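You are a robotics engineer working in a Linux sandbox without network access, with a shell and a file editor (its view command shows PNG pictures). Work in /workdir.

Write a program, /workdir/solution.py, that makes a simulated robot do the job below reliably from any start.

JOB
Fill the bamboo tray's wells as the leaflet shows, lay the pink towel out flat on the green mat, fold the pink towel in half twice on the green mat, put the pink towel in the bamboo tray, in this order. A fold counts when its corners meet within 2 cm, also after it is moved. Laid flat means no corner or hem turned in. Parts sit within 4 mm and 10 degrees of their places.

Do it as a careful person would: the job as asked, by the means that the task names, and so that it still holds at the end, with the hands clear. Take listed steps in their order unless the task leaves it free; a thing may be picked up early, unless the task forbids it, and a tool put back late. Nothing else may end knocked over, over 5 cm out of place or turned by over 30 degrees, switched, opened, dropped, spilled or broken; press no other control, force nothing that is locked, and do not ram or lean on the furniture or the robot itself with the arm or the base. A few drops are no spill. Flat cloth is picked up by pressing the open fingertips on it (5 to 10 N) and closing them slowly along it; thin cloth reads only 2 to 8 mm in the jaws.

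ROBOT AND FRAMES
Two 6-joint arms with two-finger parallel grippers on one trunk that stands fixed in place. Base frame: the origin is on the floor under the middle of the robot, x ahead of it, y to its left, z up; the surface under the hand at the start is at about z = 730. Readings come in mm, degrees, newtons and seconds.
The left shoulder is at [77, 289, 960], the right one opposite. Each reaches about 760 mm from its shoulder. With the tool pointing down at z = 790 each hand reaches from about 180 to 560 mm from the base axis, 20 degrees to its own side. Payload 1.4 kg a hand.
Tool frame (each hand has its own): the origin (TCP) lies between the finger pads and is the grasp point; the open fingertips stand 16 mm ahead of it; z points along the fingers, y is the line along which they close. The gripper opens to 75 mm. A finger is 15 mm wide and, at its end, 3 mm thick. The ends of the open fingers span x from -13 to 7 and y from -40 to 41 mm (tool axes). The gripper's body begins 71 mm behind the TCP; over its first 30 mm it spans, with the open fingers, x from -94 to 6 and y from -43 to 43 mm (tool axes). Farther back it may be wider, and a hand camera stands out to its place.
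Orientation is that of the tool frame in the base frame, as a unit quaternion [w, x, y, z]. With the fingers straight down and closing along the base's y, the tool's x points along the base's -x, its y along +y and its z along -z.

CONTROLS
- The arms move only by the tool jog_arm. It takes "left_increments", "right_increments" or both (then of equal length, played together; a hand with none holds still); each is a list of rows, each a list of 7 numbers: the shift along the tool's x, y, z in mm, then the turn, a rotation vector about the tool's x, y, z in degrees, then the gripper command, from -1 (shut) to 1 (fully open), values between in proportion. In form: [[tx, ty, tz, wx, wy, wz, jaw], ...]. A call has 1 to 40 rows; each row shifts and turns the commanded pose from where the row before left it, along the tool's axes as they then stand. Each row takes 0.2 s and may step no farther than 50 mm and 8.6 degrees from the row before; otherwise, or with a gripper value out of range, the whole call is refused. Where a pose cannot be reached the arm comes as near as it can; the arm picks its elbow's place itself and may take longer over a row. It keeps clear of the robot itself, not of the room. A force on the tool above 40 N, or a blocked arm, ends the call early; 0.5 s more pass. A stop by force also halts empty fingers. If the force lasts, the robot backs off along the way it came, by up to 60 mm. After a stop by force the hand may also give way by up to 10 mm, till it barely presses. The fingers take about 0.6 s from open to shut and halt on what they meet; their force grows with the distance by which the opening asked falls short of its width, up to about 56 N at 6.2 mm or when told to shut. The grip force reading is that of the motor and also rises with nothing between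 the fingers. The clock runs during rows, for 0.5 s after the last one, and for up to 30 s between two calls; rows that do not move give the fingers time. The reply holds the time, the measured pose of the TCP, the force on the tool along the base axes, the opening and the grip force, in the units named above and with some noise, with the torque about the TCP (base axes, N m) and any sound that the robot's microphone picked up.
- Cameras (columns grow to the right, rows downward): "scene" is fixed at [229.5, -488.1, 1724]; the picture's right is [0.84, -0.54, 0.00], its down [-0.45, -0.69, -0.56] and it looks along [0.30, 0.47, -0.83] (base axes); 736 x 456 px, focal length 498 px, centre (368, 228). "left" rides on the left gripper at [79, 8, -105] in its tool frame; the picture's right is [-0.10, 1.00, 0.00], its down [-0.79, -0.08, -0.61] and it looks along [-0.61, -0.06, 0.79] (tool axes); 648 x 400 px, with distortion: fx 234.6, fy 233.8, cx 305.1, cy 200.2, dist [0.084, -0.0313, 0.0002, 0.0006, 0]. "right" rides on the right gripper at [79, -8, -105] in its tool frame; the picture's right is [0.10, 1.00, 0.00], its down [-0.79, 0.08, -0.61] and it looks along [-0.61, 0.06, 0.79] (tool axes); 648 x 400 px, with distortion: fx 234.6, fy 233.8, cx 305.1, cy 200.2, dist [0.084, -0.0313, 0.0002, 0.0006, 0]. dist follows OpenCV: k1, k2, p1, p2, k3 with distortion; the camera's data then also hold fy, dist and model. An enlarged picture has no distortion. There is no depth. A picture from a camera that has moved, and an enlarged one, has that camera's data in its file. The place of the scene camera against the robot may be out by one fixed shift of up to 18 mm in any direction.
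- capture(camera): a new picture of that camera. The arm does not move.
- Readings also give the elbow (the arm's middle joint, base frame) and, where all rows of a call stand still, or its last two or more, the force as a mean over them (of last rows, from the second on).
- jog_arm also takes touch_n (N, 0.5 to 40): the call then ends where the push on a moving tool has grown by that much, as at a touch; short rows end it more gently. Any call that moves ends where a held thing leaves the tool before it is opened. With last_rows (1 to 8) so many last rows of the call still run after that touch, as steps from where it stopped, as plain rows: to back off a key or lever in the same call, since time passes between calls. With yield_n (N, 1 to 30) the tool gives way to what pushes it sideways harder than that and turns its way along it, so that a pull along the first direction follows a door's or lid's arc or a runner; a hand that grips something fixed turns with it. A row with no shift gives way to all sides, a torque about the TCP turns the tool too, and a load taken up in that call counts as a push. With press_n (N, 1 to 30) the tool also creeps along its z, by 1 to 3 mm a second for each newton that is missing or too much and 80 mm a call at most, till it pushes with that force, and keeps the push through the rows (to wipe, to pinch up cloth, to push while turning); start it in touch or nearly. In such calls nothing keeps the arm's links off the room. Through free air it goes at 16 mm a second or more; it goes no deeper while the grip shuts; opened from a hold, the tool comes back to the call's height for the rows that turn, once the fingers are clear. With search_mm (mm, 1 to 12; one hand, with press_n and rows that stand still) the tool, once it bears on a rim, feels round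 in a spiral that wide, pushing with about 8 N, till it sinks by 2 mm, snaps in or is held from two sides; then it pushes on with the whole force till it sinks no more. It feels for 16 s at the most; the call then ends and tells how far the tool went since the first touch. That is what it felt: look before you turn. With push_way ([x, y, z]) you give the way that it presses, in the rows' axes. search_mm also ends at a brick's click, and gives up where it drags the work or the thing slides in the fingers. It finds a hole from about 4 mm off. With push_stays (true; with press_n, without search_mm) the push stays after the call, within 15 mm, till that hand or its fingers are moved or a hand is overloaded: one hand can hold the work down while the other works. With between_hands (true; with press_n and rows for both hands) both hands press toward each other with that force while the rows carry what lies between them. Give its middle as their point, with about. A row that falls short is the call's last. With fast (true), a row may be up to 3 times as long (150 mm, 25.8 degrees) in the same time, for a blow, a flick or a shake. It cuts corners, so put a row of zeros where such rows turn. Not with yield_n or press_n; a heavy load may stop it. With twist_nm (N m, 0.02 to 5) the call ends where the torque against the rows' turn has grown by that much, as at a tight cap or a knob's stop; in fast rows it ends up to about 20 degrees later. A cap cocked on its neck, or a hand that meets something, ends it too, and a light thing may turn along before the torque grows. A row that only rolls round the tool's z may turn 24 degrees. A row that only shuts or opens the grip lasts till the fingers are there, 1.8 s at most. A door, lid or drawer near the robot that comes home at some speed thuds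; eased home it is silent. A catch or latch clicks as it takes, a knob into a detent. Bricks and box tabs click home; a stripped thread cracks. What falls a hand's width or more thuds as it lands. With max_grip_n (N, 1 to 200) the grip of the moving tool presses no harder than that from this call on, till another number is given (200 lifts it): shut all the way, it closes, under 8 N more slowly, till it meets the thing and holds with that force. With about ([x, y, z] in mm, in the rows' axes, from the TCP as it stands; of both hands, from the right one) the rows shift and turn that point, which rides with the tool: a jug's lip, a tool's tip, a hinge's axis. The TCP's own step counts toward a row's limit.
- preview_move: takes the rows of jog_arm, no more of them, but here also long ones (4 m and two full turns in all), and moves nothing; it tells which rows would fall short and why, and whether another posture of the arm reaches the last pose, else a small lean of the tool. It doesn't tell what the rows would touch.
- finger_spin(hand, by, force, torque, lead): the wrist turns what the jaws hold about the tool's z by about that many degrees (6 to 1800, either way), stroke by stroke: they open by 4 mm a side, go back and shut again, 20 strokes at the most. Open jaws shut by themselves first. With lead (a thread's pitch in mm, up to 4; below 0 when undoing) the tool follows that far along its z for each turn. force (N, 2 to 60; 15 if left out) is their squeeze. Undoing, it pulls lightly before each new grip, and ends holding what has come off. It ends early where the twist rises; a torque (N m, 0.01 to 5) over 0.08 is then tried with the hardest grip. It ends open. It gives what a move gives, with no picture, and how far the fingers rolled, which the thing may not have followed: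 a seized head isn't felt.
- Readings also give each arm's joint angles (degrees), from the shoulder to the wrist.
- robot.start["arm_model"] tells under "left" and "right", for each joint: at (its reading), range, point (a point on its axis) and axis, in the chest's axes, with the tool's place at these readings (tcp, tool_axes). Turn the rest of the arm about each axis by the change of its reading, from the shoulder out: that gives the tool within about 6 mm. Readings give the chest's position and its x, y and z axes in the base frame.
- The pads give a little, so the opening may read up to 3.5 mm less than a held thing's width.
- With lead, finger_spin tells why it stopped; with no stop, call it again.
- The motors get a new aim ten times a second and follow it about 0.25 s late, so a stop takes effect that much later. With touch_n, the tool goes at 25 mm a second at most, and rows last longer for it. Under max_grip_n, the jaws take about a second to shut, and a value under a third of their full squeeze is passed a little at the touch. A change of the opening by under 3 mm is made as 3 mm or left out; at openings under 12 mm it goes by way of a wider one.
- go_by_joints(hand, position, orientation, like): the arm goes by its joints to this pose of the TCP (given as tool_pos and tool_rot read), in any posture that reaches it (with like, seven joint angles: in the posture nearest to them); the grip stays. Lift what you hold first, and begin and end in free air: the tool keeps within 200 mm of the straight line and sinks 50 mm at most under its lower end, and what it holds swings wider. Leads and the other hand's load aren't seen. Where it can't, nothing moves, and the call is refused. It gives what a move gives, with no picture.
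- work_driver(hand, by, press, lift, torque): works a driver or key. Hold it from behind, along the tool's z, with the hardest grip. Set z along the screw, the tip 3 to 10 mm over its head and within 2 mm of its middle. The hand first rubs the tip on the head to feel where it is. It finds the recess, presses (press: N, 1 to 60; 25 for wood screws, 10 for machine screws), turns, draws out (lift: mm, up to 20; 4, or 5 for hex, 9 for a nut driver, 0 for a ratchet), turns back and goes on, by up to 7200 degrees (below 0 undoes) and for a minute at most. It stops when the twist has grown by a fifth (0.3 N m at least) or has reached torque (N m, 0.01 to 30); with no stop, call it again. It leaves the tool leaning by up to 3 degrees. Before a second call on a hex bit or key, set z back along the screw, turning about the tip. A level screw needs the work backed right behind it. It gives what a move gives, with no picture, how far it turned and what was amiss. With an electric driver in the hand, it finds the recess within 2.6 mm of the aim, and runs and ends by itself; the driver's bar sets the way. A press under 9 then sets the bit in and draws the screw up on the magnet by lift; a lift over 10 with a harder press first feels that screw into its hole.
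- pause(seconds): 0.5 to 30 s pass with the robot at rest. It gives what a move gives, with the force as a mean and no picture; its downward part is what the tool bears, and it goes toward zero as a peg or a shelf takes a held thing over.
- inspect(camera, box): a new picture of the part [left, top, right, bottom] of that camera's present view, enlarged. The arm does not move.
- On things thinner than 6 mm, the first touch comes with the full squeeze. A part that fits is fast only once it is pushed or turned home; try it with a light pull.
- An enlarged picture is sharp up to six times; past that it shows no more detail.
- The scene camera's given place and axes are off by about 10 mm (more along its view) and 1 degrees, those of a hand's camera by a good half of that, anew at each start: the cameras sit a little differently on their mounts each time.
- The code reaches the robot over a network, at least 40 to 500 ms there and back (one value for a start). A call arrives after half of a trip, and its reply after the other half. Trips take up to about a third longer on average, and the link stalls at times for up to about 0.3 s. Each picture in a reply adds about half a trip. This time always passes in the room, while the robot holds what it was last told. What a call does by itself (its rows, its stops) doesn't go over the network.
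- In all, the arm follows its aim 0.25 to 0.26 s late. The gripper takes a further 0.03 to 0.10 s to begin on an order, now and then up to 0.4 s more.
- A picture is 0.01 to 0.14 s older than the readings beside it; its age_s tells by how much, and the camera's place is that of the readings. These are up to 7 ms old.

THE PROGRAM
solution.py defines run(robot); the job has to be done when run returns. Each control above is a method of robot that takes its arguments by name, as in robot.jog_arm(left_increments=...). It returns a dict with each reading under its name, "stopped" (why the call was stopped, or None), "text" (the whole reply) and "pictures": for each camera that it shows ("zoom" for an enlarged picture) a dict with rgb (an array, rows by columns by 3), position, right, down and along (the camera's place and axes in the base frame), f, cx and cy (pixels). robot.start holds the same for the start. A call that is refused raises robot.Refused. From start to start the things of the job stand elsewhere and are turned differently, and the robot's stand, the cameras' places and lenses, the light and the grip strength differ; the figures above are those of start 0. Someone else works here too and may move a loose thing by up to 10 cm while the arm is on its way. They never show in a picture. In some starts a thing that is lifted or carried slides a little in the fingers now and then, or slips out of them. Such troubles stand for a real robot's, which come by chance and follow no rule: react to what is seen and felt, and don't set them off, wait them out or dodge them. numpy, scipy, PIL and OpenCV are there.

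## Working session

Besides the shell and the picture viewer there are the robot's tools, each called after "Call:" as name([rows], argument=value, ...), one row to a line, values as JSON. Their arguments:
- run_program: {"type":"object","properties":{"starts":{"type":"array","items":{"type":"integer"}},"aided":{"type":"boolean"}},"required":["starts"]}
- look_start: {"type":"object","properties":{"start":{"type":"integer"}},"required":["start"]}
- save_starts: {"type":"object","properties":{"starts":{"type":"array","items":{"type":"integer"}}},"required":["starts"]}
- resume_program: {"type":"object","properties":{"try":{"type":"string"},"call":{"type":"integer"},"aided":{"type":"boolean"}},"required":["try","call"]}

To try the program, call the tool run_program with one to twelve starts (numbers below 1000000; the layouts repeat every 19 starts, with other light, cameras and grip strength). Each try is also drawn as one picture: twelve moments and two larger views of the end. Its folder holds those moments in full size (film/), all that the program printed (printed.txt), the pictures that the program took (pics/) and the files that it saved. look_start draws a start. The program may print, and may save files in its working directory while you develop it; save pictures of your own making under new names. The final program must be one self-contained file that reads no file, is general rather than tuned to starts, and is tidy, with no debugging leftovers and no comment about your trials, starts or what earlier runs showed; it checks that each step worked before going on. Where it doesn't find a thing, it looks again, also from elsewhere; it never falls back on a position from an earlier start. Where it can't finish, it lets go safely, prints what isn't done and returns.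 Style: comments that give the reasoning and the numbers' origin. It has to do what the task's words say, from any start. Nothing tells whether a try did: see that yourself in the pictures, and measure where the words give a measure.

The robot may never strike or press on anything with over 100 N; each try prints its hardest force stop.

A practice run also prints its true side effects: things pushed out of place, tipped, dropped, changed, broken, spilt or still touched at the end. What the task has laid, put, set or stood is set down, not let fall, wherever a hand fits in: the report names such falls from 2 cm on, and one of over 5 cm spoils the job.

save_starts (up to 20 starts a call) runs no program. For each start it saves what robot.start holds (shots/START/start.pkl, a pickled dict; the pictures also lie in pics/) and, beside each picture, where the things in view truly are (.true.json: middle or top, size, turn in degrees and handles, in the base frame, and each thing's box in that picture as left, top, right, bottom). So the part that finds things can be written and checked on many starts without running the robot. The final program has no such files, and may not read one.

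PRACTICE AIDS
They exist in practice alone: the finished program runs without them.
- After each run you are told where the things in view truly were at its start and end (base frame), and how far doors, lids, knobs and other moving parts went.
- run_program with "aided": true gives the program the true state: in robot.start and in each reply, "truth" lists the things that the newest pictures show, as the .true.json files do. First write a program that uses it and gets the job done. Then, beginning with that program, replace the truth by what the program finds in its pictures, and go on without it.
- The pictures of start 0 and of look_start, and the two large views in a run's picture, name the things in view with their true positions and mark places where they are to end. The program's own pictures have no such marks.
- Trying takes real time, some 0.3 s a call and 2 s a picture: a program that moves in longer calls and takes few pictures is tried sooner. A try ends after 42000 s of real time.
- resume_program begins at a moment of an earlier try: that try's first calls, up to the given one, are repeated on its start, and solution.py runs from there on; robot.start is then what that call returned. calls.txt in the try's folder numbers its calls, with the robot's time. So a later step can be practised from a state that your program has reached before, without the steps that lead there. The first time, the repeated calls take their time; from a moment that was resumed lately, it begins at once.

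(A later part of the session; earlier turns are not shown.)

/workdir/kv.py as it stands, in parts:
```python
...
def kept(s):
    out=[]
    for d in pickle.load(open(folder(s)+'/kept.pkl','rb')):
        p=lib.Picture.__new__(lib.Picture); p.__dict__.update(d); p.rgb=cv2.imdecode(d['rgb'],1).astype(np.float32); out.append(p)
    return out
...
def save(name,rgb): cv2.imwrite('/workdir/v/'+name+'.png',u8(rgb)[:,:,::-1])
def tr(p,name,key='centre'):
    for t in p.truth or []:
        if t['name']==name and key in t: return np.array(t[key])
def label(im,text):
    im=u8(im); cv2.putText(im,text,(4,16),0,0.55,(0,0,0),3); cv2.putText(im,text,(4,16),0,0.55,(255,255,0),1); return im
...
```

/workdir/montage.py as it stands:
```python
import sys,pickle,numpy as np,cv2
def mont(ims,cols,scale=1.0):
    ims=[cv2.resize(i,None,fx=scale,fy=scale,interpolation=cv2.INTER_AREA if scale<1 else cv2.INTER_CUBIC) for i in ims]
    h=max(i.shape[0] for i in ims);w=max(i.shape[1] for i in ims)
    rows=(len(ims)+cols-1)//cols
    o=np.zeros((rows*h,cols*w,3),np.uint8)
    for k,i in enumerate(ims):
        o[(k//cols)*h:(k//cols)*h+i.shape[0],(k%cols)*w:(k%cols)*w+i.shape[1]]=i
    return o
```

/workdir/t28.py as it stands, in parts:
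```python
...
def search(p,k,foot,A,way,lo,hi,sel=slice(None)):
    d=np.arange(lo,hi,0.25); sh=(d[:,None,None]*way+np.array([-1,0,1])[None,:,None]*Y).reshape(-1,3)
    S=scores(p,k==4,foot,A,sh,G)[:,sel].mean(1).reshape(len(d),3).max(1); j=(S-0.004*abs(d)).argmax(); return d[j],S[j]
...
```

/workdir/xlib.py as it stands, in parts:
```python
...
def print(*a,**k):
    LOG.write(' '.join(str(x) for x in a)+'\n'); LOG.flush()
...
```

```bash
cd /workdir && cat p4_parts.py | sed -n 1,500p
```

```text
# ---------------------------------------------------------------------------------------------
# Seeing the parts. They are known by their bodies' colours, since glare can bleach their tops.
# ---------------------------------------------------------------------------------------------

def is_milky(rgb):
    red, blue, light = chroma(rgb)
    return ramp(red, -0.12, -0.05) * ramp(abs(blue + 0.08), 0.26, 0.16) * ramp(
        red, 0.28, 0.2) * ramp(light, 45, 70)


def is_red(rgb):
    red, blue, _ = chroma(rgb)
    return ramp(red, 0.6, 0.85) * ramp(blue, -0.55, -0.35)


def is_blue(rgb):
    red, blue, light = chroma(rgb)
    return ramp(red, 0.0, -0.1) * ramp(blue, 0.12, 0.22) * ramp(light, 30, 50)


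def is_yellow(rgb):
    red, blue, _ = chroma(rgb)
    return ramp(red, 0.58, 0.45) * ramp(blue, -0.8, -1.05)


def is_mauve(rgb):
    """Purple to pink, as the bamboo's glow makes the block's sides."""
    red, blue, light = chroma(rgb)
    return ramp(red, -0.02, 0.05) * ramp(blue, 0.0, 0.08) * ramp(light, 25, 40)


def is_purple(rgb):
    red, blue, _ = chroma(rgb)
    return is_mauve(rgb) * ramp(blue, 0.1, 0.17) * ramp(blue - 0.45 * red, 0.0, 0.07)


# In the leaflet's order, which is also that of the wells. `levels` are (height above the foot,
# radius) of slices that have the part's colour, and `width` is that of its top. It is gripped at
# the height `hold` with the force `grip`: a bottle by its cap, the fingertips ending 6 mm or more
# above its shoulder, and the block low and firmly, so that a push on its foot cannot tilt it.
Part = collections.namedtuple("Part", "name colour levels width hold grip square")
PARTS = (Part("base coat", is_milky, ((74, 5), (58, 5), (43, 7)), 16, 64, 25, False),
         Part("colour coat", is_red, ((23, 11),), 16, 64, 25, False),
         Part("gloss coat", is_blue, ((25, 11),), 16, 64, 25, False),
         Part("nail oil", is_yellow, ((16, 11),), 16, 64, 25, False),
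         Part("sanding block", is_mauve, ((68, 10), (10, 11)), 25, 54, 33, True))
PART_HEIGHT, SHOULDER_HEIGHT, BLOCK_HALF = 74.0, 39.3, 12.2


def ground_at(tray, point):
    """The height of what a part would stand on here: the mat, the tray's floor or a well's."""
    u, v, _ = from_base(tray, point)
    if abs(u) > TRAY_HALF[0] or abs(v) > TRAY_HALF[1]:
        return MAT_Z
    return WELL_FLOOR_Z if v > RACK_FROM_V else TRAY_FLOOR_Z


def spot_part(calibration, pictures, part, around, radius):
    """Roughly where the part's foot is, within `radius` of a place, and how well that fits, up to
    1: its colour in all of its slices, and not in a ring around the first of them."""
    plan = Plan(around[:2] - radius - 30, around[:2] + radius + 30, 2)
    offsets = np.hypot(*np.mgrid[-12:13, -12:13]) * plan.cell

    def mean_in(shape, layer):
        return cv2.filter2D(np.float32(layer), -1, np.float32(shape / shape.sum()))

    total, views = 0, 0
    for picture in pictures:
        slices = [(plan.view(picture, TRAY_FLOOR_Z + height), offsets <= size)
                  for height, size in part.levels]
        seen = np.min([mean_in(disc, view.max(-1) > 0) for view, disc in slices], 0)
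        seen *= length(plan.xy - picture.place[:2]) < 1.3 * (picture.place[2] - MAT_Z)
        score = np.min([mean_in(disc, part.colour(view)) for view, disc in slices], 0)
        if part.colour is is_milky:
            # Glaring wood is milky too, but has no spot that outshines three quarters of what is
            # 12 mm around it. The nail oil's white cap has one, over a yellow body.
            shine = mean_in(offsets <= 4, np.log(slices[0][0][..., 2] + 6))
            beside = [np.roll(shine, np.int32(6.5 * toward(a)[:2]), (0, 1)) for a in range(0, 360, 45)]
            score *= ramp(shine - np.sort(beside, 0)[5], 0.05, 0.6)
            score -= 3 * mean_in(offsets <= 13, is_yellow(plan.view(picture, TRAY_FLOOR_Z + 16)))
        else:
            if part.square:  # unlike the towel it is clearly purple on top
                score *= ramp(mean_in(slices[0][1], is_purple(slices[0][0])), 0, 0.4)
            score -= mean_in(abs(offsets - 20) < 2, part.colour(slices[0][0]))
        total, views = total + seen * score, views + seen
    u, v, _ = from_base(calibration.mat, plan.points(0)).transpose(2, 0, 1)
    score = (total / (views + 0.2) * in_box(u, v, MAT_HALF[0] - 20, MAT_HALF[1] - 20)
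             * (length(plan.xy - around[:2]) <= radius))
    cell = np.unravel_index(score.argmax(), score.shape)
    foot = at_height(plan.xy[cell], 0)
    return at_height(foot, ground_at(calibration.tray, foot)), score[cell]


def fit_top(picture, part, guess, reach, yaws=(0,)):
    """The middle and turn of a part's top in an enlarged picture, within `reach` of a guess at the
    right height, and its outline's contrast: 0.5 or more for a true top. The outline goes where
    the colour steps across each of its eight pieces and not along them; the root of each step is
    taken so that no single strong edge can win."""
    best = (guess, yaws[0], 0.0)
    for step, span in ((0.8, reach), (0.15, 0.9)):
        plan = Plan(best[0][:2] - span - 24, best[0][:2] + span + 24, step / 2)
        view = plan.view(picture, guess[2])
        view[~picture.holds(picture.project(plan.points(guess[2])))] = np.nan
        view = cv2.GaussianBlur(view, (0, 0), max(0.25 / plan.cell, 1.2))
        view = np.log(view + 25)  # steps count alike in light and in shadow
        shifts = np.arange(-span, span + 0.01, step)
        middles = best[0][:2] + np.stack(np.meshgrid(shifts, shifts), -1).reshape(-1, 1, 2)

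        def steps(rim, way):
            cells = [((middles + (rim + side * step * way)[:, :2] - plan.low) / plan.cell)
                     .astype(np.float32) for side in (0.75, -0.75)]
            outer, inner = (cv2.remap(view, c[..., 1], c[..., 0], cv2.INTER_LINEAR) for c in cells)
            return np.nan_to_num(outer - inner).reshape(-1, 8, 5, 3)

        best = (*best[:2], -1.0)
        radii = np.arange(*(11.7, 12.6) if part.square else (5.6, 8.3), max(step / 2, 0.2))
        for yaw, radius in itertools.product(yaws, radii):
            if part.square:
                out = np.repeat([toward(yaw + 90 * k) for k in range(4)], 10, 0)
                rim = radius * out + np.cross(Z, out) * np.tile(np.linspace(-10, 10, 10), 4)[:, None]
            else:
                out = np.array([toward(angle) for angle in range(0, 360, 9)])
                rim = radius * out
            across, along = length(steps(rim, out).mean(2)), length(steps(rim, np.cross(Z, out)))
            score = np.sqrt(np.maximum(across - along.mean(2), 0)).mean(1)
            if score.max() > best[2]:
                best = (at_height(middles[score.argmax(), 0], guess[2]), yaw, score.max())
        if step > 0.5:
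            contrast = best[2]
            yaws = best[1] + np.arange(-3, 3.1, 0.5) if part.square else yaws
    return best[0], best[1], contrast


def part_edges(part):
    """Points and tangents, five to a piece, of the level edges that a hand's camera sees on a part
    in its jaws; the foot is the origin and x points to the camera. The first set tells best where
    the part is along the pads, the second how far it has slid."""
    if part.square:  # the near edge of its foot; the far edge of its top
        return [straight((x, -8, z), (x, 8, z), -X, 0.79)
                for x, z in ((BLOCK_HALF, 0), (-BLOCK_HALF, PART_HEIGHT))]
    # The rim of the glass foot and the cap's lower end; with them, the white ring on its top.
    low = np.vstack([np.roll(circle(z * Z, radius, count), seen // 2, 0)[:seen]
                     for z, radius, count, seen in ((0.2, 13.8, 76, 30), (39.3, 8, 38, 15))])
    return low, np.vstack([low, circle(PART_HEIGHT * Z, 6.9, 30)])


def edge_contrast(picture, part, points, tangents):
    """For each piece of five points, the root of how much more the colour changes across it than
    along it, in 1.2 mm. For the block only purple counts, as the rack's edges run beside its own."""
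    per_mm = picture.focal[0] / 160  # a held part is about 160 mm from the camera
    view = cv2.GaussianBlur(picture.rgb, (0, 0), 0.3 * per_mm)
    view = np.dstack([ramp(chroma(view)[1], -0.1, 0.4)] * 3) if part.square else np.log(view + 25)
    pixels = picture.project(points)
    way = unit(picture.project(points + tangents) - pixels)
    right, down = (cv2.remap(cv2.Sobel(view, -1, *order) * per_mm * 1.2 / 8,
                             *np.float32(pixels).transpose(2, 0, 1), cv2.INTER_LINEAR)
                   for order in ((1, 0), (0, 1)))
    across, along = ((right * a + down * b).reshape(len(points), -1, 5, 3)
                     for a, b in ((way[..., 1:], -way[..., :1]), (way[..., :1], way[..., 1:])))
    return np.sqrt(np.maximum(length(across.mean(2)) - length(along).mean(2), 0))


def well_of(calibration, number):
    return to_base(calibration.tray, (WELL_U[number], WELL_V, WELL_FLOOR_Z))


def shows_tray(picture):
    return picture.fitted[1:].sum() >= 25


def view_tray(rig, earlier=()):
    """A picture of the tray from above. If the tray isn't where it was, it is found anew."""
    calibration = rig.calibration
    for _ in range(3):
        corners = to_base(calibration.tray, [(u, v, PARTS_TOP) for u in (-110, 0, 110)
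                                             for v in (-150, 0, 165)])
        pictures = [look_over(rig, corners, earlier)]
        if shows_tray(pictures[0]):
            return pictures[0]
        pictures.append(look_over(rig, corners, [*earlier, *pictures]))
        refit_tray(rig, pictures)
    raise Trouble("the tray cannot be made out")


def find_parts(rig, seated, views):
    """The feet of all five parts; those in `seated` are in their wells. At least so many views
    are taken, and more until every other part has been seen."""
    calibration, pictures = rig.calibration, []
    for _ in range(4):
        pictures.append(view_tray(rig, pictures))
        spots = [(well_of(calibration, number), 1) if number in seated
                 else spot_part(calibration, pictures, part, at_height(calibration.tray, 0), 260)
                 for number, part in enumerate(PARTS)]
        spots = dev_spots(rig, spots)  # DEV
        if len(pictures) >= views and min(s for _, s in spots) > (0.3 if len(pictures) == 1 else 0.2):
            feet = [foot for foot, _ in spots]
            rig.standing = [(*from_base(calibration.tray, foot)[:2], 18, 18) for foot in feet]
            return feet
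    raise Trouble("not all of the parts can be seen standing")


# ---------------------------------------------------------------------------------------------
# Filling the wells
# ---------------------------------------------------------------------------------------------

PADS = vec(-3, 0, 0)  # the middle of the pads, which goes on a part's axis
CARRY_GAP = 17  # under a carried part: room for it to slide, yet too little for a fall
# Outer corners of a finger (x, thickness, z in tool axes), which widens like a wedge from its end.
FINGER_POINTS = np.array([(x, thick, z) for z, back, thick in ((16, -13, 3), (8, -20, 5.5), (0, -28, 8), (-20, -46, 14))
                          for x in (back, back / 2, 0, 7)], float)


def part_pose(part, foot, axes):
    return foot + part.hold * Z - axes @ PADS, axes


def finger_gap(pose, opening, cylinders):
    """The least distance between the fingers and upright cylinders (foot, radius, height)."""
    finger = FINGER_POINTS + Y * opening / 2
    points = pose[0] + np.vstack([finger, finger * (1, -1, 1)]) @ pose[1].T
    return min(np.maximum(length((points - foot)[:, :2]) - radius, points[:, 2] - foot[2] - height).min()
               for foot, radius, height in cylinders)


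def plan_grasp(rig, number, feet, yaw):
    """The hand, its axes at the part, and its turn on the way to the well. The part stays upright,
    so one pitch has to reach both places; and it is turned no more than it must be."""
    part, foot, well = PARTS[number], feet[number], well_of(rig.calibration, number)
    others = [(feet[k], radius, height) for k in range(len(PARTS)) if k != number
              for radius, height in ((17 if PARTS[k].square else 9, PART_HEIGHT), (15, SHOULDER_HEIGHT))]
    square_up = wrap(rig.calibration.tray[2] - yaw, 90) if part.square else 0
    options = []
    for hand in HANDS:
        radial = bearing(well - ARM_BASE[hand])
        for heading, pitch, spin in itertools.product(
                yaw + np.arange(0, 360, 90 if part.square else 15), range(-20, 41, 5),
                (0, 90, -90) if part.square else (0, 40, -40)):
            cost = (abs(pitch - 5) + abs(wrap(heading - radial)) / 6 + 2 * abs(spin)
                    + length(well - ARM_BASE[hand]) / 10)
            options.append((cost, hand, heading, pitch, spin + square_up))
    for _, hand, heading, pitch, spin in sorted(options):
        axes = attitude(heading, pitch)
        ends = [(foot, axes, part.width + 26), (well, turn(Z * spin) @ axes, part.width + 9)]
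        if all(rig.room(hand, *part_pose(part, point + up * Z, held)) > 2
               and finger_gap(part_pose(part, point, held), opening, others) > 1.5
               for point, held, opening in ends for up in (0, 119 - part.hold)):
            return hand, axes, spin
    raise Trouble(f"no hand can take the {part.name} to its well")


def way_to_well(tray, start, number, others):
    """Places for a carried part's foot up to the front of its well. It goes round the others
    just above the tray's floor, and over them only if it must."""
    gate = to_base(tray, (WELL_U[number], WELL_V - 48, 0))
    others = np.array(others) * (1, 1, 0)
    nodes = np.vstack([start * (1, 1, 0), gate] + [circle(foot, 48, 8)[:, 0] for foot in others])
    legs = nodes[None] - nodes[:, None]
    costs = length(legs) + 1e-3
    for foot in others:
        along = np.clip(((foot - nodes[:, None]) * legs).sum(-1) / costs**2, 0, 1)
        costs[length(nodes[:, None] + along[..., None] * legs - foot) < 41] = np.inf
    _, before = csgraph.dijkstra(costs, indices=1, return_predecessors=True)
    if before[0] < 0:
        return [at_height(point, PARTS_TOP + CARRY_GAP) for point in (start, to_base(tray, (WELL_U[number], WELL_V, 0)))]
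    node, way = 0, [nodes[0]]
    while node != 1:
        way += [*np.linspace(nodes[node], nodes[before[node]], 2 + int(costs[node, before[node]] / 15))[1:]]
        node = before[node]
    u, v, _ = from_base(tray, way).T
    from_walls = np.min([TRAY_HALF[0] - abs(u), v + TRAY_HALF[1], RACK_FROM_V - v], 0)
    return [at_height(point, RACK_Z + CARRY_GAP - (RACK_Z - TRAY_FLOOR_Z) * ramp(gap, 26, 46))
            for point, gap in zip(way, from_walls)]


def sight_part(rig, hand, part, foot):
    """Looks at a part close before the open hand, and gives its foot and its turn; None if it or
    the tray has been moved away, or if it doesn't stand upright."""
    picture = rig.look(hand)
    rough, score = spot_part(rig.calibration, [picture], part, foot, 30)
    note("sight", part.name, rough - foot, score, picture.fitted)  # DEV
    rough, score = dev_spots(rig, [(rough, score)], PARTS.index(part))[0]  # DEV
    if score < 0.15 or not shows_tray(picture):
        return None
    top = rough + PART_HEIGHT * Z
    close = rig.close_up(picture, circle(top, 36, 8)[:, 0], 0)
    top, yaw, contrast = fit_top(close, part, top, 12, rig.calibration.tray[2]
                                 + np.arange(-45, 45, 5 if part.square else 90))
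    note("top", top - rough, yaw, contrast)  # DEV
    return (top - PART_HEIGHT * Z, yaw) if contrast > 0.42 else None


def press_down(rig, hand, force, openings, **options):
    """Lets the hand creep straight down till it presses with that force, a row for each opening."""
    down = [round(float(k), 3) for k in -rig.pose(hand)[1][2]]
    return rig.grip({hand: openings}, press_n=force, push_way=down, **options)


HELD_BOX = (205, 80, 405, 275)  # holds all of a gripped part


class Held:
    """A part that a hand has just gripped where it stood; the pads have centred and squared it."""

    def __init__(self, rig, hand, part, foot):
        self.rig, self.hand, self.part = rig, hand, part
        place, axes = rig.pose(hand)
        self.foot_in_tool = (foot - place) @ axes * (1, 0, 1)
        self.heading = bearing(axes[:, 1]) - 90
        self.pitch = math.degrees(math.atan2(-axes[2, 0], -axes[2, 2]))
        # A bottle's faint edges tell its place about as well as the look before the grip did.
        self.edges = part_edges(part)
        self.follow(self.snap(), self.edges[0], X, (-7, 7), 1 if part.square else 0.5)

    def snap(self):
        picture = self.rig.snap(self.hand, HELD_BOX)
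        keep("held", picture)  # DEV
        return picture

    def follow(self, picture, edges, way, limits, trust=1.0, least=0.0):
        """Finds how far the part's edges lie off along a way (in the axes of part_edges) and takes
        that into account, unless it is less than `least`."""
        place, axes = picture.tool
        near = unit(at_height(axes[:, 0], 0))
        upright = np.stack([near, np.cross(Z, near), Z], 1)
        offsets = np.arange(*limits, 0.25)
        shifts = (offsets[:, None, None] * way + np.array([-Y, 0 * Y, Y])).reshape(-1, 1, 3)
        points = place + axes @ self.foot_in_tool + (shifts + edges[:, 0]) @ upright.T
        score = edge_contrast(picture, self.part, points, edges[:, 1] @ upright.T).mean(1)
        score = score.reshape(-1, 3).max(1)
        offset = offsets[np.argmax(score - 0.004 * abs(offsets))]
        note("follow", way, offset, score.max())  # DEV
        if score.max() > 0.3 and abs(offset) >= least:
            self.foot_in_tool = self.foot_in_tool + trust * offset * (upright @ way) @ axes

    def check(self):
        """Follows what has happened to the lifted part: it may slide, and the soft block may also
        tilt, which moves its foot along the pads. False if the part has slipped out."""
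        if self.is_there():
            picture = self.snap()
            self.follow(picture, self.edges[1], -Z, (-6, 22), least=4.5)
            if self.part.square:
                self.follow(picture, self.edges[0], X, (-12, 12))
        return self.is_there()

    def foot(self):
        place, axes = self.rig.pose(self.hand)
        return place + axes @ self.foot_in_tool

    def pose(self, foot, heading):
        axes = attitude(heading, self.pitch)
        return foot - axes @ self.foot_in_tool, axes

    def is_there(self):
        give = 11 if self.part.square else 3.5  # foam reads thinner the harder it is held
        return -give < self.rig.width[self.hand] - self.part.width < 3


def take_part(rig, number, feet):
    """Grips a part by its top. Gives it as Held, with the heading that it needs at its well; None
    if it was not where it had been seen."""
    part, calibration = PARTS[number], rig.calibration
    yaw = calibration.tray[2]
    for _ in range(3):
        planned, planned_yaw = feet[number], yaw
        hand, axes, spin = plan_grasp(rig, number, feet, yaw)
        note("plan", part.name, hand, bearing(-axes[:, 0]), math.degrees(math.asin(-axes[2, 0])), spin)  # DEV
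        rig.travel({hand: part_pose(part, planned + (114 - part.hold) * Z, axes), other(hand): rest_pose(other(hand))},
                   {hand: part.width + 26}, rest=2)
        seen = sight_part(rig, hand, part, planned)
        if seen is None:
            return None
        feet[number], yaw = seen[0], seen[1] if part.square else yaw
        if length(feet[number] - planned) < 10 and abs(yaw - planned_yaw) < 8:
            break
    else:
        return None
    axes, in_tray = turn(Z * (yaw - planned_yaw)) @ axes, from_base(calibration.tray, feet[number])
    if not rig.move({hand: [part_pose(part, feet[number] + up * Z, axes) for up in (96 - part.hold, 0)]}, 70, rest=1):
        return None
    # A finger that met the cap first would tip the bottle, so the hand is centred once more.
    picture = rig.look(hand)
    feet[number] = to_base(calibration.tray, in_tray)
    note("centre", picture.fitted, (rig.pose(hand)[0] - part_pose(part, feet[number], axes)[0]) @ axes)  # DEV
    rig.settle({hand: part_pose(part, feet[number], axes)}, within=1.5, tries=2)
    rig.grip({hand: [part.width + 8, 0]}, rest=1, max_grip_n=part.grip)
    held = Held(rig, hand, part, feet[number])
    dev_held(rig, held, "gripped", look=True)  # DEV
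    return (held, held.heading + spin) if held.is_there() else None


def lower_part(rig, held, number, heading, along):
    """Brings the foot down to the mouth of its well, `along` mm off in the pads' direction. Coming
    down in steps takes out what friction has left, on the side where it will stay."""
    def above(height):
        return held.pose(at_height(well_of(rig.calibration, number), RACK_Z + height)
                         + along * toward(heading), heading)

    for height in (10, 7, 4.5, 3, 2):
        rig.move({held.hand: [above(height)]}, 30, rest=1)
        if height == 7:
            rig.look(held.hand)
        if height < 5 and length((rig.pose(held.hand)[0] - above(0)[0])[:2]) < 0.9:
            break
    rig.move({held.hand: [above(-3)]}, 30, rest=1)


def sink_part(rig, held, number, heading):
    """Lowers the held part into its well, aiming by pictures of the rack. True once it is in.
    A bottle has 1.5 mm all round and its rounded foot finds the way from 1 mm more; the pads centre
    it between them but not along them, so if it lands on the rim it is tried a step farther along.
    The block has only 1 mm and a sharp edge, but is held firmly enough to feel its way in."""
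    hand, square = held.hand, held.part.square

    def depth():
        return RACK_Z - held.foot()[2]

    for along in (0, 0, -2.3, 2.3) if square else (0, -2.3, 2.3, -4.6, 4.6, 0):
        above = at_height(well_of(rig.calibration, number), RACK_Z + CARRY_GAP)
        rig.move({hand: [held.pose(above, heading)]}, 80, rest=2)
        if not shows_tray(rig.look(hand)) or not held.check():
            return False
        dev_held(rig, held, "hover", number, look=True)  # DEV
        heading += wrap(rig.calibration.tray[2] - heading, 90) * square
        lower_part(rig, held, number, heading, along)
        before = -math.inf
        while before + 3 < depth() < RACK_Z - WELL_FLOOR_Z - 2:
            before = depth()
            press_down(rig, hand, 3, [0] * 10)
            dev_held(rig, held, f"pressed {along}", number)  # DEV
        if square and depth() < 8:
            press_down(rig, hand, 3, [0] * 6, search_mm=5)
            rig.calibration.loosen_tray(6)
            dev_held(rig, held, f"pressed search", number)  # DEV
        if depth() >= 12:
            return held.is_there()
        rig.calibration.loosen_tray(2)
        rig.shift({hand: (depth() + 8) * Z}, 40)
    return False


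def leave_part(rig, hand, part):
    """Opens by 4 mm a side, which keeps the fingers off the next well's part, and rises clear."""
    rig.grip({hand: max(rig.width[hand], part.width + 8)}, rest=1)
    place, axes = rig.pose(hand)
    above = at_height(place, max(place[2], PARTS_TOP + 42))
    rig.move({hand: [(above, axes)]}, 100)
    rig.grip({hand: 55}, rest=1)


def seat_part(rig, number, feet):
    """One try at taking a part to its well; it ends with the hands empty and above the parts.
    True if the part is then seen standing in its well."""
    taken = take_part(rig, number, feet)
    sunk = False
    if taken is not None:
        held, heading = taken
        start, hand = feet[number], held.hand
        way = way_to_well(rig.calibration.tray, start, number, feet[:number] + feet[number + 1:])
        stages = list(zip(way, np.linspace(held.heading, heading, len(way))))
        rig.move({hand: [held.pose(*stages[0])]}, 50, rest=1)
        if held.check():
            rig.move({hand: [held.pose(*stage) for stage in stages]}, 110)
        sunk = held.is_there() and sink_part(rig, held, number, heading)
        if not sunk and held.is_there():  # back to where it stood, to be gripped afresh
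            rig.move({hand: [held.pose(*stage) for stage in stages[::-1]]}, 80, rest=1)
            if held.check():
                rig.move({hand: [held.pose(start + 3 * Z, held.heading)]}, 40)
                press_down(rig, hand, 3, [0] * 8)
    for low in [hand for hand in HANDS if rig.pose(hand)[0][2] < PARTS_TOP + 35]:
        leave_part(rig, low, PARTS[number])
    if not sunk:
        return False
    rig.calibration.empty_wells.discard(number)
    picture = rig.look(hand)
    top = well_of(rig.calibration, number) + PART_HEIGHT * Z
    seen, _, contrast = fit_top(rig.close_up(picture, circle(top, 25, 8)[:, 0], 0), PARTS[number],
                                top, 7, [rig.calibration.tray[2]])
    note("seated?", seen - top, contrast)  # DEV
    return contrast > 0.4 and length(seen - top) < 5


def fill_wells(rig):
    seated = set()
    for number, part in enumerate(PARTS):
        for attempt in range(5):
            # In a single view glare may pass for the white base coat, and parts may hide others.
            if seat_part(rig, number, find_parts(rig, seated, 1 if number and not attempt else 2)):
                seated.add(number)
                break
            rig.calibration.empty_wells.add(number)
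        else:
            raise Trouble(f"the {part.name} does not go into its well")
```

```bash
cd /workdir && ./lg 093_start0 . 190 | awk -F'[# ]' '$2>=40' | grep -v ' shift ' | head -90; ./lg 093_start9 'stopped|force' 260 | grep -v max_grip | head
```

```text
#41 63s   jog 4  r [583.5, -180.4, 819.3] F[5.9, 1.4, -1.5] w15.6 g21.1 
#42 65s   jog 4  r [584.0, -179.2, 814.5] F[-5.3, -1.2, -0.6] w15.6 g20.7 
#43 68s   jog 10 {'press_n': 3, 'push_way': [0.344, -0.0, 0.939]} r [584.0, -178.6, 798.4] F[-0.2, -0.2, 4.3] w15.6 g19.8 
#43 68s HELD pressed 0 w 15.6 [-1.3 -0.1 -1.3] F [-0.2, -0.2, 4.3]
#44 70s   jog 2  r [584.3, -178.1, 799.4] F[-0.6, -0.3, 0.1] w23.7 g0.0 
#45 72s   jog 6  r [586.4, -178.3, 852.8] F[-0.2, -0.2, -1.9] w23.7 g0.1 
#46 74s   jog 2  r [583.6, -178.6, 853.7] F[6.3, 1.6, -0.6] w54.6 g0.0 
#48 74s seated? [0.9 0.1 0. ] 0.73938036
#49 79s   jog 14  l [244.9, 397.6, 979.3] F[1.1, -1.0, -0.6] w74.9 g0.0 r [279.6, -267.4, 1037.1] F[3.1, 0.3, 1.2] w74.6 g0.1 
#50 79s SPOTERR [([-1, 0], 1.0), ([0, 0], 0.37), ([-1, -1], 0.61), ([-6, -2], 0.74), ([4, -1], 0.66)]
#50 79s plan colour coat right 14.6 15.0 0
#51 83s   jog 10  l [246.5, 399.1, 979.3] F[-1.2, -0.9, -1.9] w74.9 g0.1 r [418.7, -257.2, 846.2] F[-0.6, 0.4, 1.2] w41.6 g0.0 
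#52 83s sight colour coat [0. 2. 0.] 0.4 [51 59 39]
#52 83s SPOTERR [([0, 2], 0.35)]
#53 83s top [ 0.9 -1.4 74. ] -135.5 0.7268103
#54 86s   jog 7  r [418.8, -254.9, 795.9] F[0.4, 0.0, 0.8] w41.6 g0.0 
#55 86s centre [32 50 26] [-0.9 -0.7  0.7]
#56 90s   jog 3 {'max_grip_n': 25} r [418.0, -254.5, 794.9] F[0.5, 0.7, 1.3] w15.6 g20.7 
#57 90s follow [1. 0. 0.] -0.2 0.7
#57 90s HELD gripped w 15.6 [13.5 -0.  60.3] F [0.5, 0.7, 1.3] true centre-model [ 0.9  0.  -0.2] tilt 0
#58 92s   jog 5  r [419.0, -254.6, 812.6] F[0.4, 0.1, -2.0] w15.6 g20.9 
#59 92s follow [-0. -0. -1.] 0.0 0.8
#60 96s   jog 9  r [537.1, -216.7, 831.8] F[-4.5, -0.9, 0.6] w15.1 g22.2 
#61 98s   jog 8  r [570.9, -214.8, 831.9] F[-9.6, 0.4, 1.6] w15.3 g23.0 
#63 98s follow [-0. -0. -1.] -5.0 0.3
#63 98s HELD hover w 15.3 [ -8.  -17.8  33.5] F [-9.6, 0.4, 1.6] true centre-model [14.5 -0.9 11.6] tilt 22
#64 102s   jog 7  r [578.7, -220.8, 823.1] F[-9.5, 0.6, 0.9] w15.3 g23.4 
#65 104s   jog 6  r [585.7, -224.3, 819.8] F[3.2, 1.1, 3.3] w15.3 g23.5 
#67 106s   jog 4  r [585.4, -224.7, 819.3] F[4.4, 0.3, 1.9] w15.3 g23.1 
#68 108s   jog 4  r [583.6, -224.8, 812.2] F[-7.1, 0.7, 2.2] w15.3 g23.1 
#69 111s   jog 10 {'press_n': 3, 'push_way': [0.251, 0.002, 0.968]} r [583.8, -225.0, 810.4] F[0.3, -0.4, 4.2] w15.3 g23.3 
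#69 111s HELD pressed 0 w 15.3 [ 1.2 -2.5 10.8] F [0.3, -0.4, 4.2]
#70 113s   jog 5  r [590.8, -224.5, 822.4] F[-1.6, 0.4, -2.2] w15.3 g23.3 
#71 115s   jog 5  r [594.7, -223.4, 835.1] F[6.7, 0.6, -1.2] w15.3 g22.9 
#73 120s   jog 16  r [424.5, -260.7, 814.1] F[2.6, -0.5, -2.1] w15.3 g22.8 
#74 120s follow [-0. -0. -1.] 3.8 0.3
#75 122s   jog 5  r [433.8, -257.1, 804.4] F[1.8, -0.8, 8.6] w15.3 g23.3 
#76 124s   jog 8 {'press_n': 3, 'push_way': [0.311, 0.021, 0.95]} r [434.2, -256.7, 804.8] F[2.8, 0.0, 4.0] w15.3 g22.9 
#77 126s   jog 2  r [424.0, -257.0, 800.9] F[-1.8, 0.6, 0.9] w24.2 g0.0 
#78 128s   jog 6  r [419.7, -257.6, 854.2] F[-0.1, 0.5, -1.6] w24.2 g0.0 
#79 130s   jog 2  r [419.8, -257.6, 856.0] F[-1.4, -0.1, -1.6] w55.4 g0.1 
#80 132s   jog 10  l [245.2, 398.5, 979.6] F[-0.2, -0.2, -0.9] w74.9 g0.0 r [276.5, -264.7, 1039.6] F[0.5, -1.5, -1.3] w74.9 g0.0 
#81 132s SPOTERR [([-1, 0], 1.0), ([1, -5], 0.52), ([23, 0], 0.58), ([19, -1], 0.76), ([27, 0], 0.66)]
#82 137s   jog 15  l [245.2, 398.6, 979.4] F[-0.2, -0.4, 0.4] w74.9 g0.0 r [419.8, -354.6, 956.8] F[-2.8, 1.1, -2.0] w74.9 g0.0 
#83 137s SPOTERR [([-1, 0], 1.0), ([3, -9], 0.49), ([25, 0], 0.73), ([23, -1], 0.77), ([25, 2], 0.68)]
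#83 137s plan colour coat right 13.5 15.0 0
#84 142s   jog 14  l [246.0, 399.5, 979.0] F[-1.9, -0.3, -0.9] w74.9 g0.1 r [420.1, -268.8, 844.5] F[-0.3, -1.0, 1.1] w42.9 g0.0 
#85 142s sight colour coat [0. 2. 0.] 0.4 [49 43  7]
#85 142s SPOTERR [([3, -8], 0.44)]
#86 142s top [ 2.9 -1.4 74. ] -136.5 0.4261651
#87 146s   jog 7  r [423.7, -267.7, 794.5] F[-0.5, -0.2, 1.0] w42.9 g0.1 
#88 146s centre [33 36  2] [2.7 1.2 1.1]
#89 148s   jog 1  r [426.5, -268.2, 795.5] F[-1.1, -0.5, 1.3] w42.9 g0.0 
#90 151s   jog 3 {'max_grip_n': 25} r [427.1, -269.0, 795.8] F[0.6, 0.2, 0.1] w0.0 g9.7 
#91 151s follow [1. 0. 0.] -3.5 0.2
#91 151s HELD gripped w 0.0 [14.   0.  61.3] F [0.6, 0.2, 0.1] true centre-model [ 9.7 11.3 21.2] tilt 100
#92 153s   jog 2  r [427.1, -269.0, 795.8] F[0.7, 0.3, -0.8] w23.9 g0.1 
#93 155s   jog 6  r [429.3, -269.3, 856.2] F[0.0, 0.2, -1.6] w23.9 g0.1 
#94 156s   jog 2  r [428.3, -269.7, 856.4] F[1.2, 0.6, -0.7] w55.1 g0.0 
#95 159s   jog 10  l [245.7, 398.4, 979.4] F[1.3, 0.7, 0.4] w74.9 g0.0 r [274.0, -265.0, 1038.5] F[0.8, 0.2, -0.4] w74.9 g0.1 
#97 164s   jog 15  l [245.4, 398.3, 979.3] F[1.8, 1.3, 0.7] w74.9 g0.0 r [419.3, -353.6, 958.8] F[-3.2, 0.5, -1.5] w74.9 g0.2 
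#99 169s   jog 15  l [246.2, 398.7, 979.0] F[-1.5, -0.9, -1.4] w74.9 g0.0 r [298.4, -265.7, 1035.8] F[-0.3, -0.5, 0.1] w74.9 g0.0 
#100 169s SPOTERR [([-1, 0], 1.0), ([-23, -5], 0.45), ([-1, 0], 0.61), ([-5, -1], 0.75), ([1, 0], 0.65)]
#101 174s   jog 15  l [246.4, 398.4, 979.6] F[1.4, 1.7, 0.8] w74.9 g0.0 r [443.7, -354.8, 959.4] F[-1.0, 0.1, 0.3] w74.9 g0.0 
#102 174s SPOTERR [([-1, 0], 1.0), ([-23, -7], 0.44), ([-1, 0], 0.75), ([-3, -1], 0.78), ([-1, 2], 0.67)]
#102 174s plan colour coat right 13.6 20.0 0
#103 179s   jog 14  l [246.3, 398.3, 979.6] F[1.8, 0.8, 0.1] w74.9 g0.0 r [421.8, -267.7, 846.4] F[2.6, -0.2, -0.5] w42.9 g0.1 
#104 179s sight colour coat [0. 2. 0.] 0.5 [55 57 39]
#104 179s SPOTERR [([-23, -6], 0.45)]
#105 179s top [-2.2 -3.9 74. ] -136.5 0.39489663
#106 182s   jog 2  r [421.8, -267.6, 846.5] F[2.2, -0.3, -0.3] w42.9 g0.0 
#107 183s   jog 2  r [424.1, -267.6, 857.9] F[-0.1, -1.0, -1.9] w42.9 g0.1 
#108 184s   jog 2  r [423.3, -267.6, 858.0] F[-0.4, -0.7, -2.0] w55.1 g0.0 
#109 187s   jog 10  l [245.7, 398.3, 979.6] F[1.6, 0.1, 0.6] w74.9 g0.0 r [299.8, -264.1, 1038.5] F[1.2, -1.0, -1.8] w74.9 g0.1 
#110 187s SPOTERR [([-1, 0], 1.0), ([-23, -5], 0.45), ([-1, 0], 0.62), ([-7, -1], 0.72), ([1, 0], 0.66)]
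#111 192s   jog 15  l [244.6, 398.8, 978.9] F[0.0, 0.1, 0.3] w74.9 g0.1 r [442.8, -355.2, 959.9] F[-3.3, 0.4, -0.4] w74.9 g0.0 
#112 192s SPOTERR [([-1, 0], 1.0), ([-15, -5], 0.47), ([-1, 0], 0.75), ([-3, -1], 0.73), ([1, 2], 0.67)]
#112 192s plan colour coat right 13.7 20.0 0
#113 197s   jog 14  l [245.1, 398.4, 978.4] F[-2.1, -1.4, -1.3] w74.9 g0.0 r [429.9, -265.6, 845.3] F[2.4, -0.1, -1.1] w42.9 g0.1 
#114 197s sight colour coat [-8. -2.  0.] 0.5 [58 59 41]
#114 197s SPOTERR [([-23, -8], 0.45)]
#115 197s top [ 0.5 -1.6 74. ] -136.5 0.4048413
#116 200s   jog 2  r [430.9, -266.0, 845.8] F[-0.5, 0.6, -1.1] w42.9 g0.1 
#117 201s   jog 2  r [432.5, -265.8, 857.3] F[-0.2, -0.3, -2.1] w42.9 g0.0 
#118 203s   jog 2  r [432.3, -265.9, 857.8] F[1.0, -0.7, -1.7] w55.1 g0.2 
#119 206s   jog 10  l [246.2, 399.5, 979.5] F[-2.0, -0.9, -1.6] w74.9 g0.1 r [300.1, -263.7, 1038.9] F[1.0, 0.2, -0.1] w74.9 g0.1 
#120 206s SPOTERR [([-1, 0], 1.0), ([-25, -5], 0.5), ([-1, 0], 0.62), ([-7, -1], 0.73), ([1, 0], 0.65)]
#121 211s   jog 15  l [245.8, 398.5, 979.4] F[1.8, 0.8, 1.4] w74.9 g0.0 r [442.9, -355.6, 959.8] F[-3.2, 0.6, -1.5] w74.9 g0.0 
#122 211s SPOTERR [([-1, 0], 1.0), ([-15, -5], 0.47), ([-1, 0], 0.75), ([-3, -1], 0.75), ([-1, 2], 0.67)]
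#122 211s plan colour coat right 13.6 20.0 0
#230 348s   jog 8 {'press_n': 8, 'push_way': [-0.011, 0.005, 1.0]} l [441.0, 345.6, 751.9] F[0.0, -0.3, 5.7] w5.6 g7.8 ['stopped in row 7 (left hand): the held thing left the tool; the commanded pose is now the measured one']
#247 384s   jog 16  l [454.5, 346.3, 751.2] F[2.5, 0.0, -0.1] w4.3 g16.2 r [472.0, -11.3, 779.8] F[-7.7, -5.0, 10.5] w4.0 g51.1 ['stops so far: 1, the hardest at 48 N', 'stopped in row 16 (right hand): the force on the tool passed its limit at 48 N (the readin
#264 412s   jog 8 {'press_n': 10, 'push_way': [-0.021, 0.002, 1.0]} l [373.0, -33.2, 752.5] F[0.3, 0.4, 5.5] w18.9 g5.0 ['stops so far: 1, the hardest at 48 N', 'stopped in row 5 (left hand): the held thing left the tool; the commanded pose is now the measured
```

```bash
cd /workdir && python kv.py 093_start0 | tr ' ' '\n' | awk -F'#' '$2>=55 && $2<=80' | tr '\n' ' '; python - <<'EOF'
from kv import *
K=kept('093_start0')
for i,p in enumerate(K):
    if 55<=p.n<=80: print(i,p.tag,p.n,tr(p,'colour coat bottle'),tr(p,'colour coat bottle','tilt'),tr(p,'nail oil bottle'),tr(p,'bamboo tray'),getattr(p,'fitted',None))
idx=[i for i,p in enumerate(K) if 57<=p.n<=75]
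save('a',mont([label(cv2.resize(K[i].rgb,None,fx=400/K[i].rgb.shape[0],fy=400/K[i].rgb.shape[0],interpolation=cv2.INTER_AREA),f'{i} {K[i].tag} #{K[i].n}') for i in idx],3))
EOF
```

```text
23:look#55 24:held#57 25:held#59 26:look#62 27:held#63 28:look#66 29:look#72 30:held#74 23 look 55 [ 420. -255.  772.] 0 [ 490. -205.  772.] [ 450. -255.  743.] [32 50 26]
24 held 57 [ 420. -255.  772.] 0 [ 490. -205.  772.] [ 450. -255.  743.] None
25 held 59 [ 421. -255.  789.] 0 [ 490. -205.  772.] [ 450. -255.  743.] None
26 look 62 [ 557. -213.  794.] 22 [ 490. -205.  772.] [ 450. -255.  743.] [48 38 57]
27 held 63 [ 557. -213.  794.] 22 [ 490. -205.  772.] [ 450. -255.  743.] None
28 look 66 [ 569. -225.  782.] 27 [ 507. -207.  772.] [ 466. -257.  743.] [39 11  7]
29 look 72 [ 580. -225.  797.] 27 [ 511. -207.  772.] [ 470. -256.  743.] [41 11  5]
30 held 74 [ 410. -266.  778.] 28 [ 505. -205.  772.] [ 470. -256.  743.] None
```

View /workdir/v/a.png

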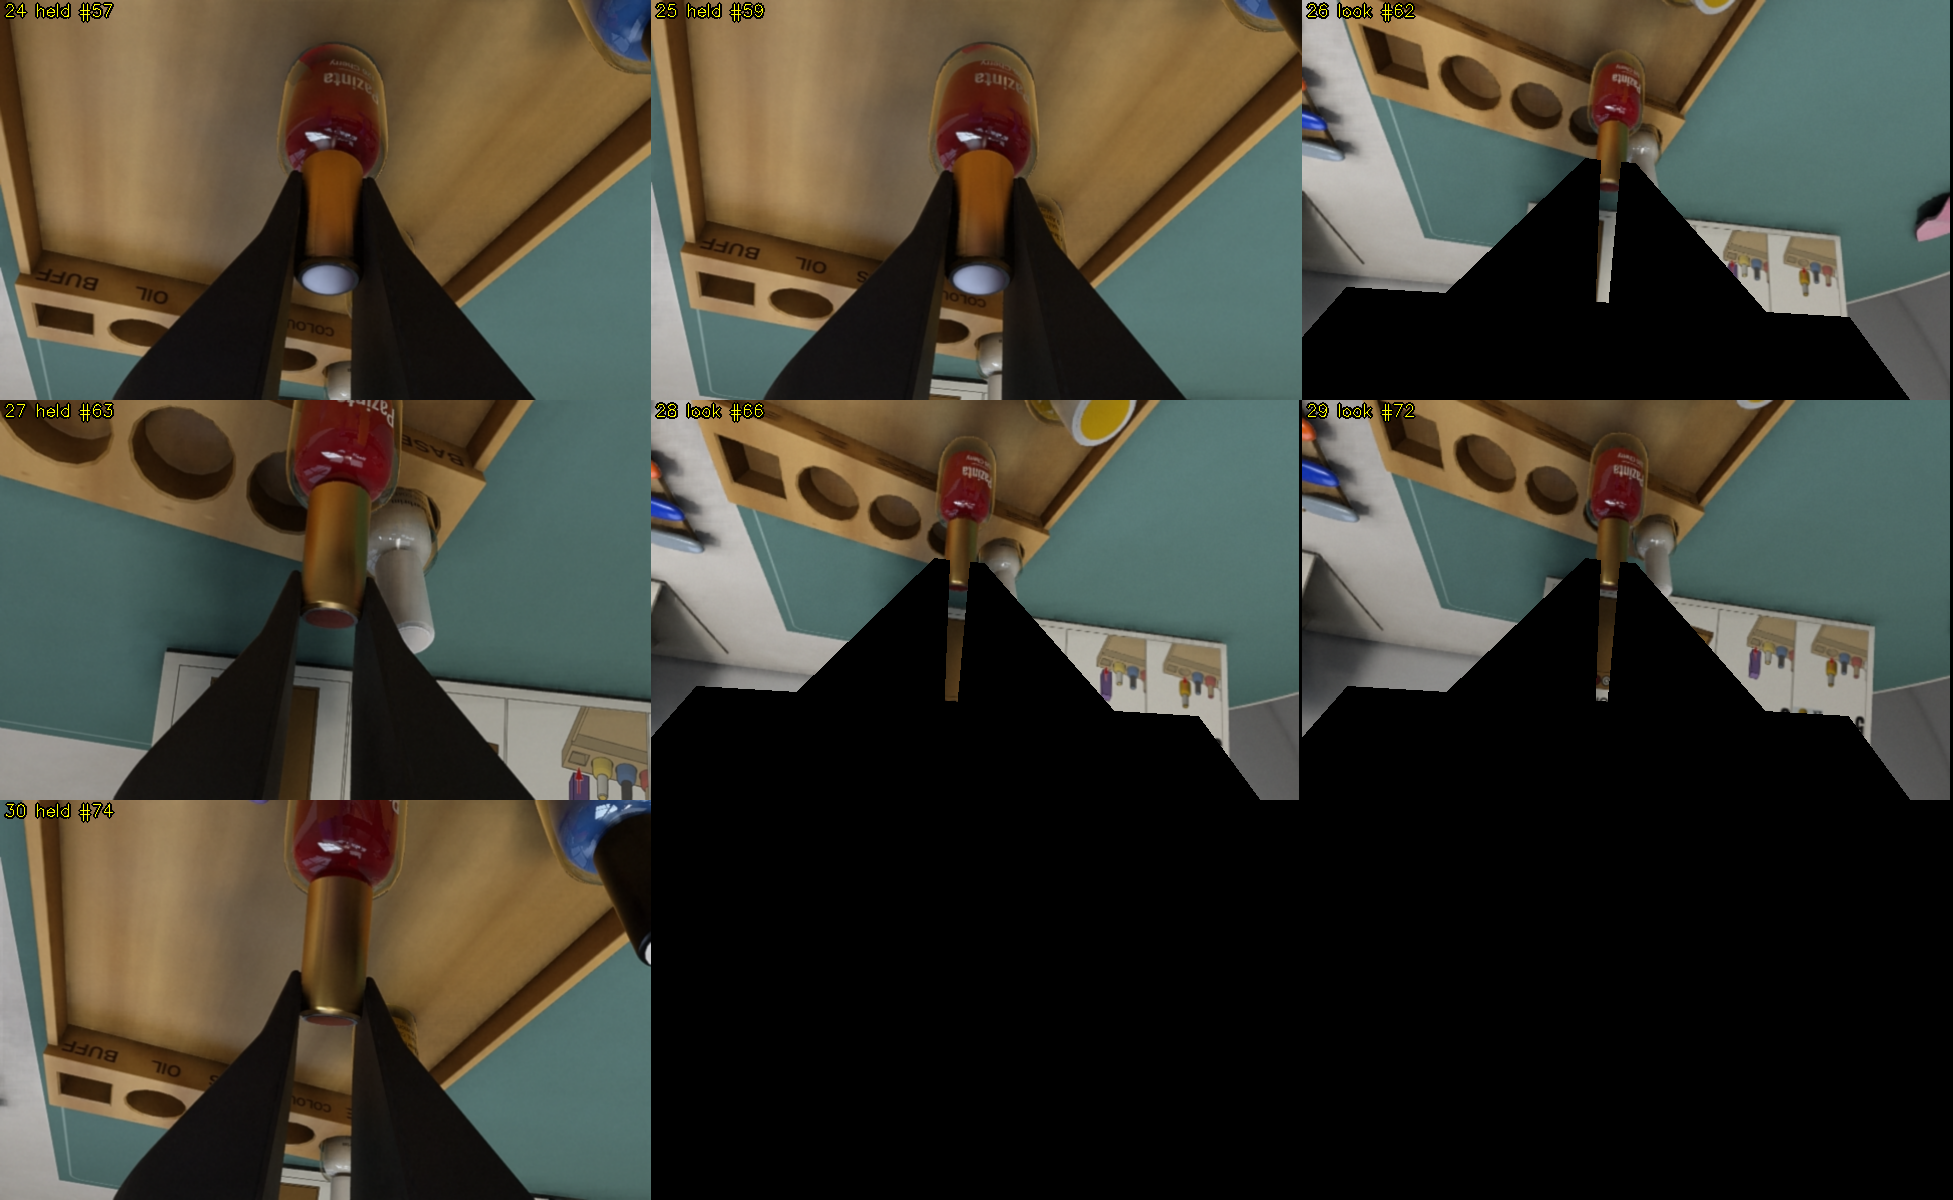

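```bash
cd /workdir && python - <<'EOF'
import glob,re
import numpy as np
n=0;runs=0
for f in sorted(glob.glob('runs/*/log.txt')):
    L=open(f).read().split('\n'); g=[l for l in L if 'HELD gripped' in l]
    if not g: continue
    runs+=1; n+=len(g)
    for l in L:
        m=re.search(r'HELD hover w (\S+) .*true centre-model \[([^\]]*)\] tilt (\d+)',l)
        if m:
            v=np.array(m.group(2).split(),float)
            if abs(v[2])>3 or int(m.group(3))>4: print(f.split('/')[1],l[:12],m.group(1),v,m.group(3))
        m=re.search(r'follow \[-0. -0. -1.\] (\S+) (\S+)',l)
        if m and abs(float(m.group(1)))>=4.5: print('   ',f.split('/')[1],l)
        if 'left the tool' in l and 'press_n' not in l: print('   LEFT',f.split('/')[1],l[:150])
print(runs,n)
EOF
./lg 093_start9 . 330 | grep -A3 -B3 '^#247 '
```

```text
039_start28 #89 108s HEL 15.4 [-1.5 -0.1 12.1] 1
039_start28 #98 118s HEL 15.4 [-1.4 -0.  12.8] 1
039_start28 #107 128s HE 15.4 [-1.5  0.4 11.6] 1
039_start28 #116 139s HE 15.4 [-1.1  0.1 11.7] 2
039_start28 #125 150s HE 15.4 [-0.2 -0.1 11.4] 1
039_start28 #134 161s HE 15.4 [-1.  -0.5 12. ] 2
039_start28 #143 172s HE 15.4 [-0.1 -0.9 11.5] 0
039_start8 #65 104s HEL 15.6 [-2.3 -0.2 -3.8] 1
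039_start8 #209 337s HE 20.1 [ 4.1 -0.4 -3.6] 5
039_start8 #218 351s HE 20.4 [ 4.8 -0.9 -5.4] 11
039_start8 #227 364s HE 20.1 [ 4.6 -0.2 -6.1] 12
039_start8 #236 378s HE 20.4 [ 5.4 -0.8 -6.6] 13
039_start8 #245 391s HE 20.4 [ 4.7 -0.1 -6.9] 14
039_start8 #254 405s HE 20.4 [ 5.6 -0.8 -8.6] 17
039_start8 #284 457s HE 20.4 [ 28.2  -2.4 -14.6] 25
039_start8 #313 505s HE 20.4 [ 6.4 -0.   7.5] 41
    040_start28 #162 189s follow [-0. -0. -1.] 21.2 0.6
    040_start4 #181 220s follow [-0. -0. -1.] -6.2 0.4
    040_start4 #226 285s follow [-0. -0. -1.] -5.5 0.4
    040_start4 #317 414s follow [-0. -0. -1.] -7.2 0.4
    040_start4 #357 470s follow [-0. -0. -1.] 13.2 0.6
    040_start8 #46 72s follow [-0. -0. -1.] -8.0 0.4
    040_start8 #50 76s follow [-0. -0. -1.] 5.8 0.5
    040_start8 #60 94s follow [-0. -0. -1.] -8.0 0.4
    040_start8 #64 98s follow [-0. -0. -1.] 8.5 0.4
    040_start8 #72 112s follow [-0. -0. -1.] -7.2 0.4
    040_start8 #76 117s follow [-0. -0. -1.] 6.8 0.4
    040_start8 #205 326s follow [-0. -0. -1.] 15.0 0.6
041_start4 #50 69s HELD 20.2 [-5.  -0.4 -4.4] 17
041_start5 #49 77s HELD 19.7 [-4.   0.7 -4. ] 16
041_start6 #49 67s HELD 19.8 [-0.7  0.7 -0.2] 5
043_start24 #166 263s HE 17.3 [ 2.3  0.2 -3.5] 1
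    073_start0 #34 53s follow [-0. -0. -1.] 15.0 0.8
073_start0 #149 236s HE 16.9 [-0.8  0.5  3.6] 1
    073_start0 #162 267s follow [-0. -0. -1.] 5.5 1.2
   LEFT 074_start12 #261 419s   jog 20  l [268.2, 338.6, 753.8] F[0.3, -0.6, 1.3] w3.9 g60.2 r [262.5, -37.4, 755.6] F[-1.7, -3.0, 0.8] w0.0 g46.4 ['stopped in row 20 (ri
082_start1 #123 178s HE 15.4 [ 0.4 -0.6  3.8] 1
    082_start8 #124 198s follow [-0. -0. -1.] -4.5 0.7
082_start8 #124 198s HE 15.6 [-1.1  0.1  3.4] 1
    093_start0 #63 98s follow [-0. -0. -1.] -5.0 0.3
093_start0 #63 98s HELD 15.3 [14.5 -0.9 11.6] 22
    093_start2 #33 42s follow [-0. -0. -1.] -5.2 0.4
093_start2 #37 47s HELD 15.7 [-0.8  0.2  3.6] 0
    093_start5 #62 90s follow [-0. -0. -1.] 13.8 0.7
    093_start5 #66 95s follow [-0. -0. -1.] 11.8 0.7
    093_start5 #115 166s follow [-0. -0. -1.] 6.5 0.8
    093_start6 #60 74s follow [-0. -0. -1.] 16.2 0.9
45 211
#244 380s   jog 14  l [245.3, 346.9, 903.0] F[1.0, 0.2, 0.1] w4.3 g15.4 r [226.3, -35.5, 901.1] F[2.1, 1.8, -0.1] w4.0 g51.1 
#246 380s HANG left c3[  10.    6. -121.] 122 c0[  -1.   10. -123.] 124
#246 380s HANG right c1[   5.  -13. -120.] 121 c2[  12.  -13. -126.] 127
#247 384s   jog 16  l [454.5, 346.3, 751.2] F[2.5, 0.0, -0.1] w4.3 g16.2 r [472.0, -11.3, 779.8] F[-7.7, -5.0, 10.5] w4.0 g51.1 ['stops so far: 1, the hardest at 48 N', 'stopped in row 16 (right hand): the force on the tool passed its limit at 48 N (the readings are from after the stop); the commanded pose is now the measured on
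#248 386s   jog 3  l [449.4, 346.5, 752.3] F[1.1, 0.9, 0.9] w44.3 g0.0 r [463.5, -17.6, 771.2] F[4.8, 2.1, -0.9] w44.0 g0.1 ['stops so far: 1, the hardest at 48 N']
#249 388s   jog 8  l [471.6, 345.4, 808.0] F[2.4, 0.3, -1.3] w44.3 g0.1 r [471.1, -30.5, 828.9] F[4.1, 3.4, -1.2] w44.0 g0.0 ['stops so far: 1, the hardest at 48 N']
#250 390s   jog 5  l [469.3, 345.2, 887.8] F[4.5, 0.4, 0.7] w44.3 g0.0 r [499.0, -12.1, 906.7] F[-1.3, -0.1, -3.3] w44.0 g0.0 ['stops so far: 1, the hardest at 48 N']
```

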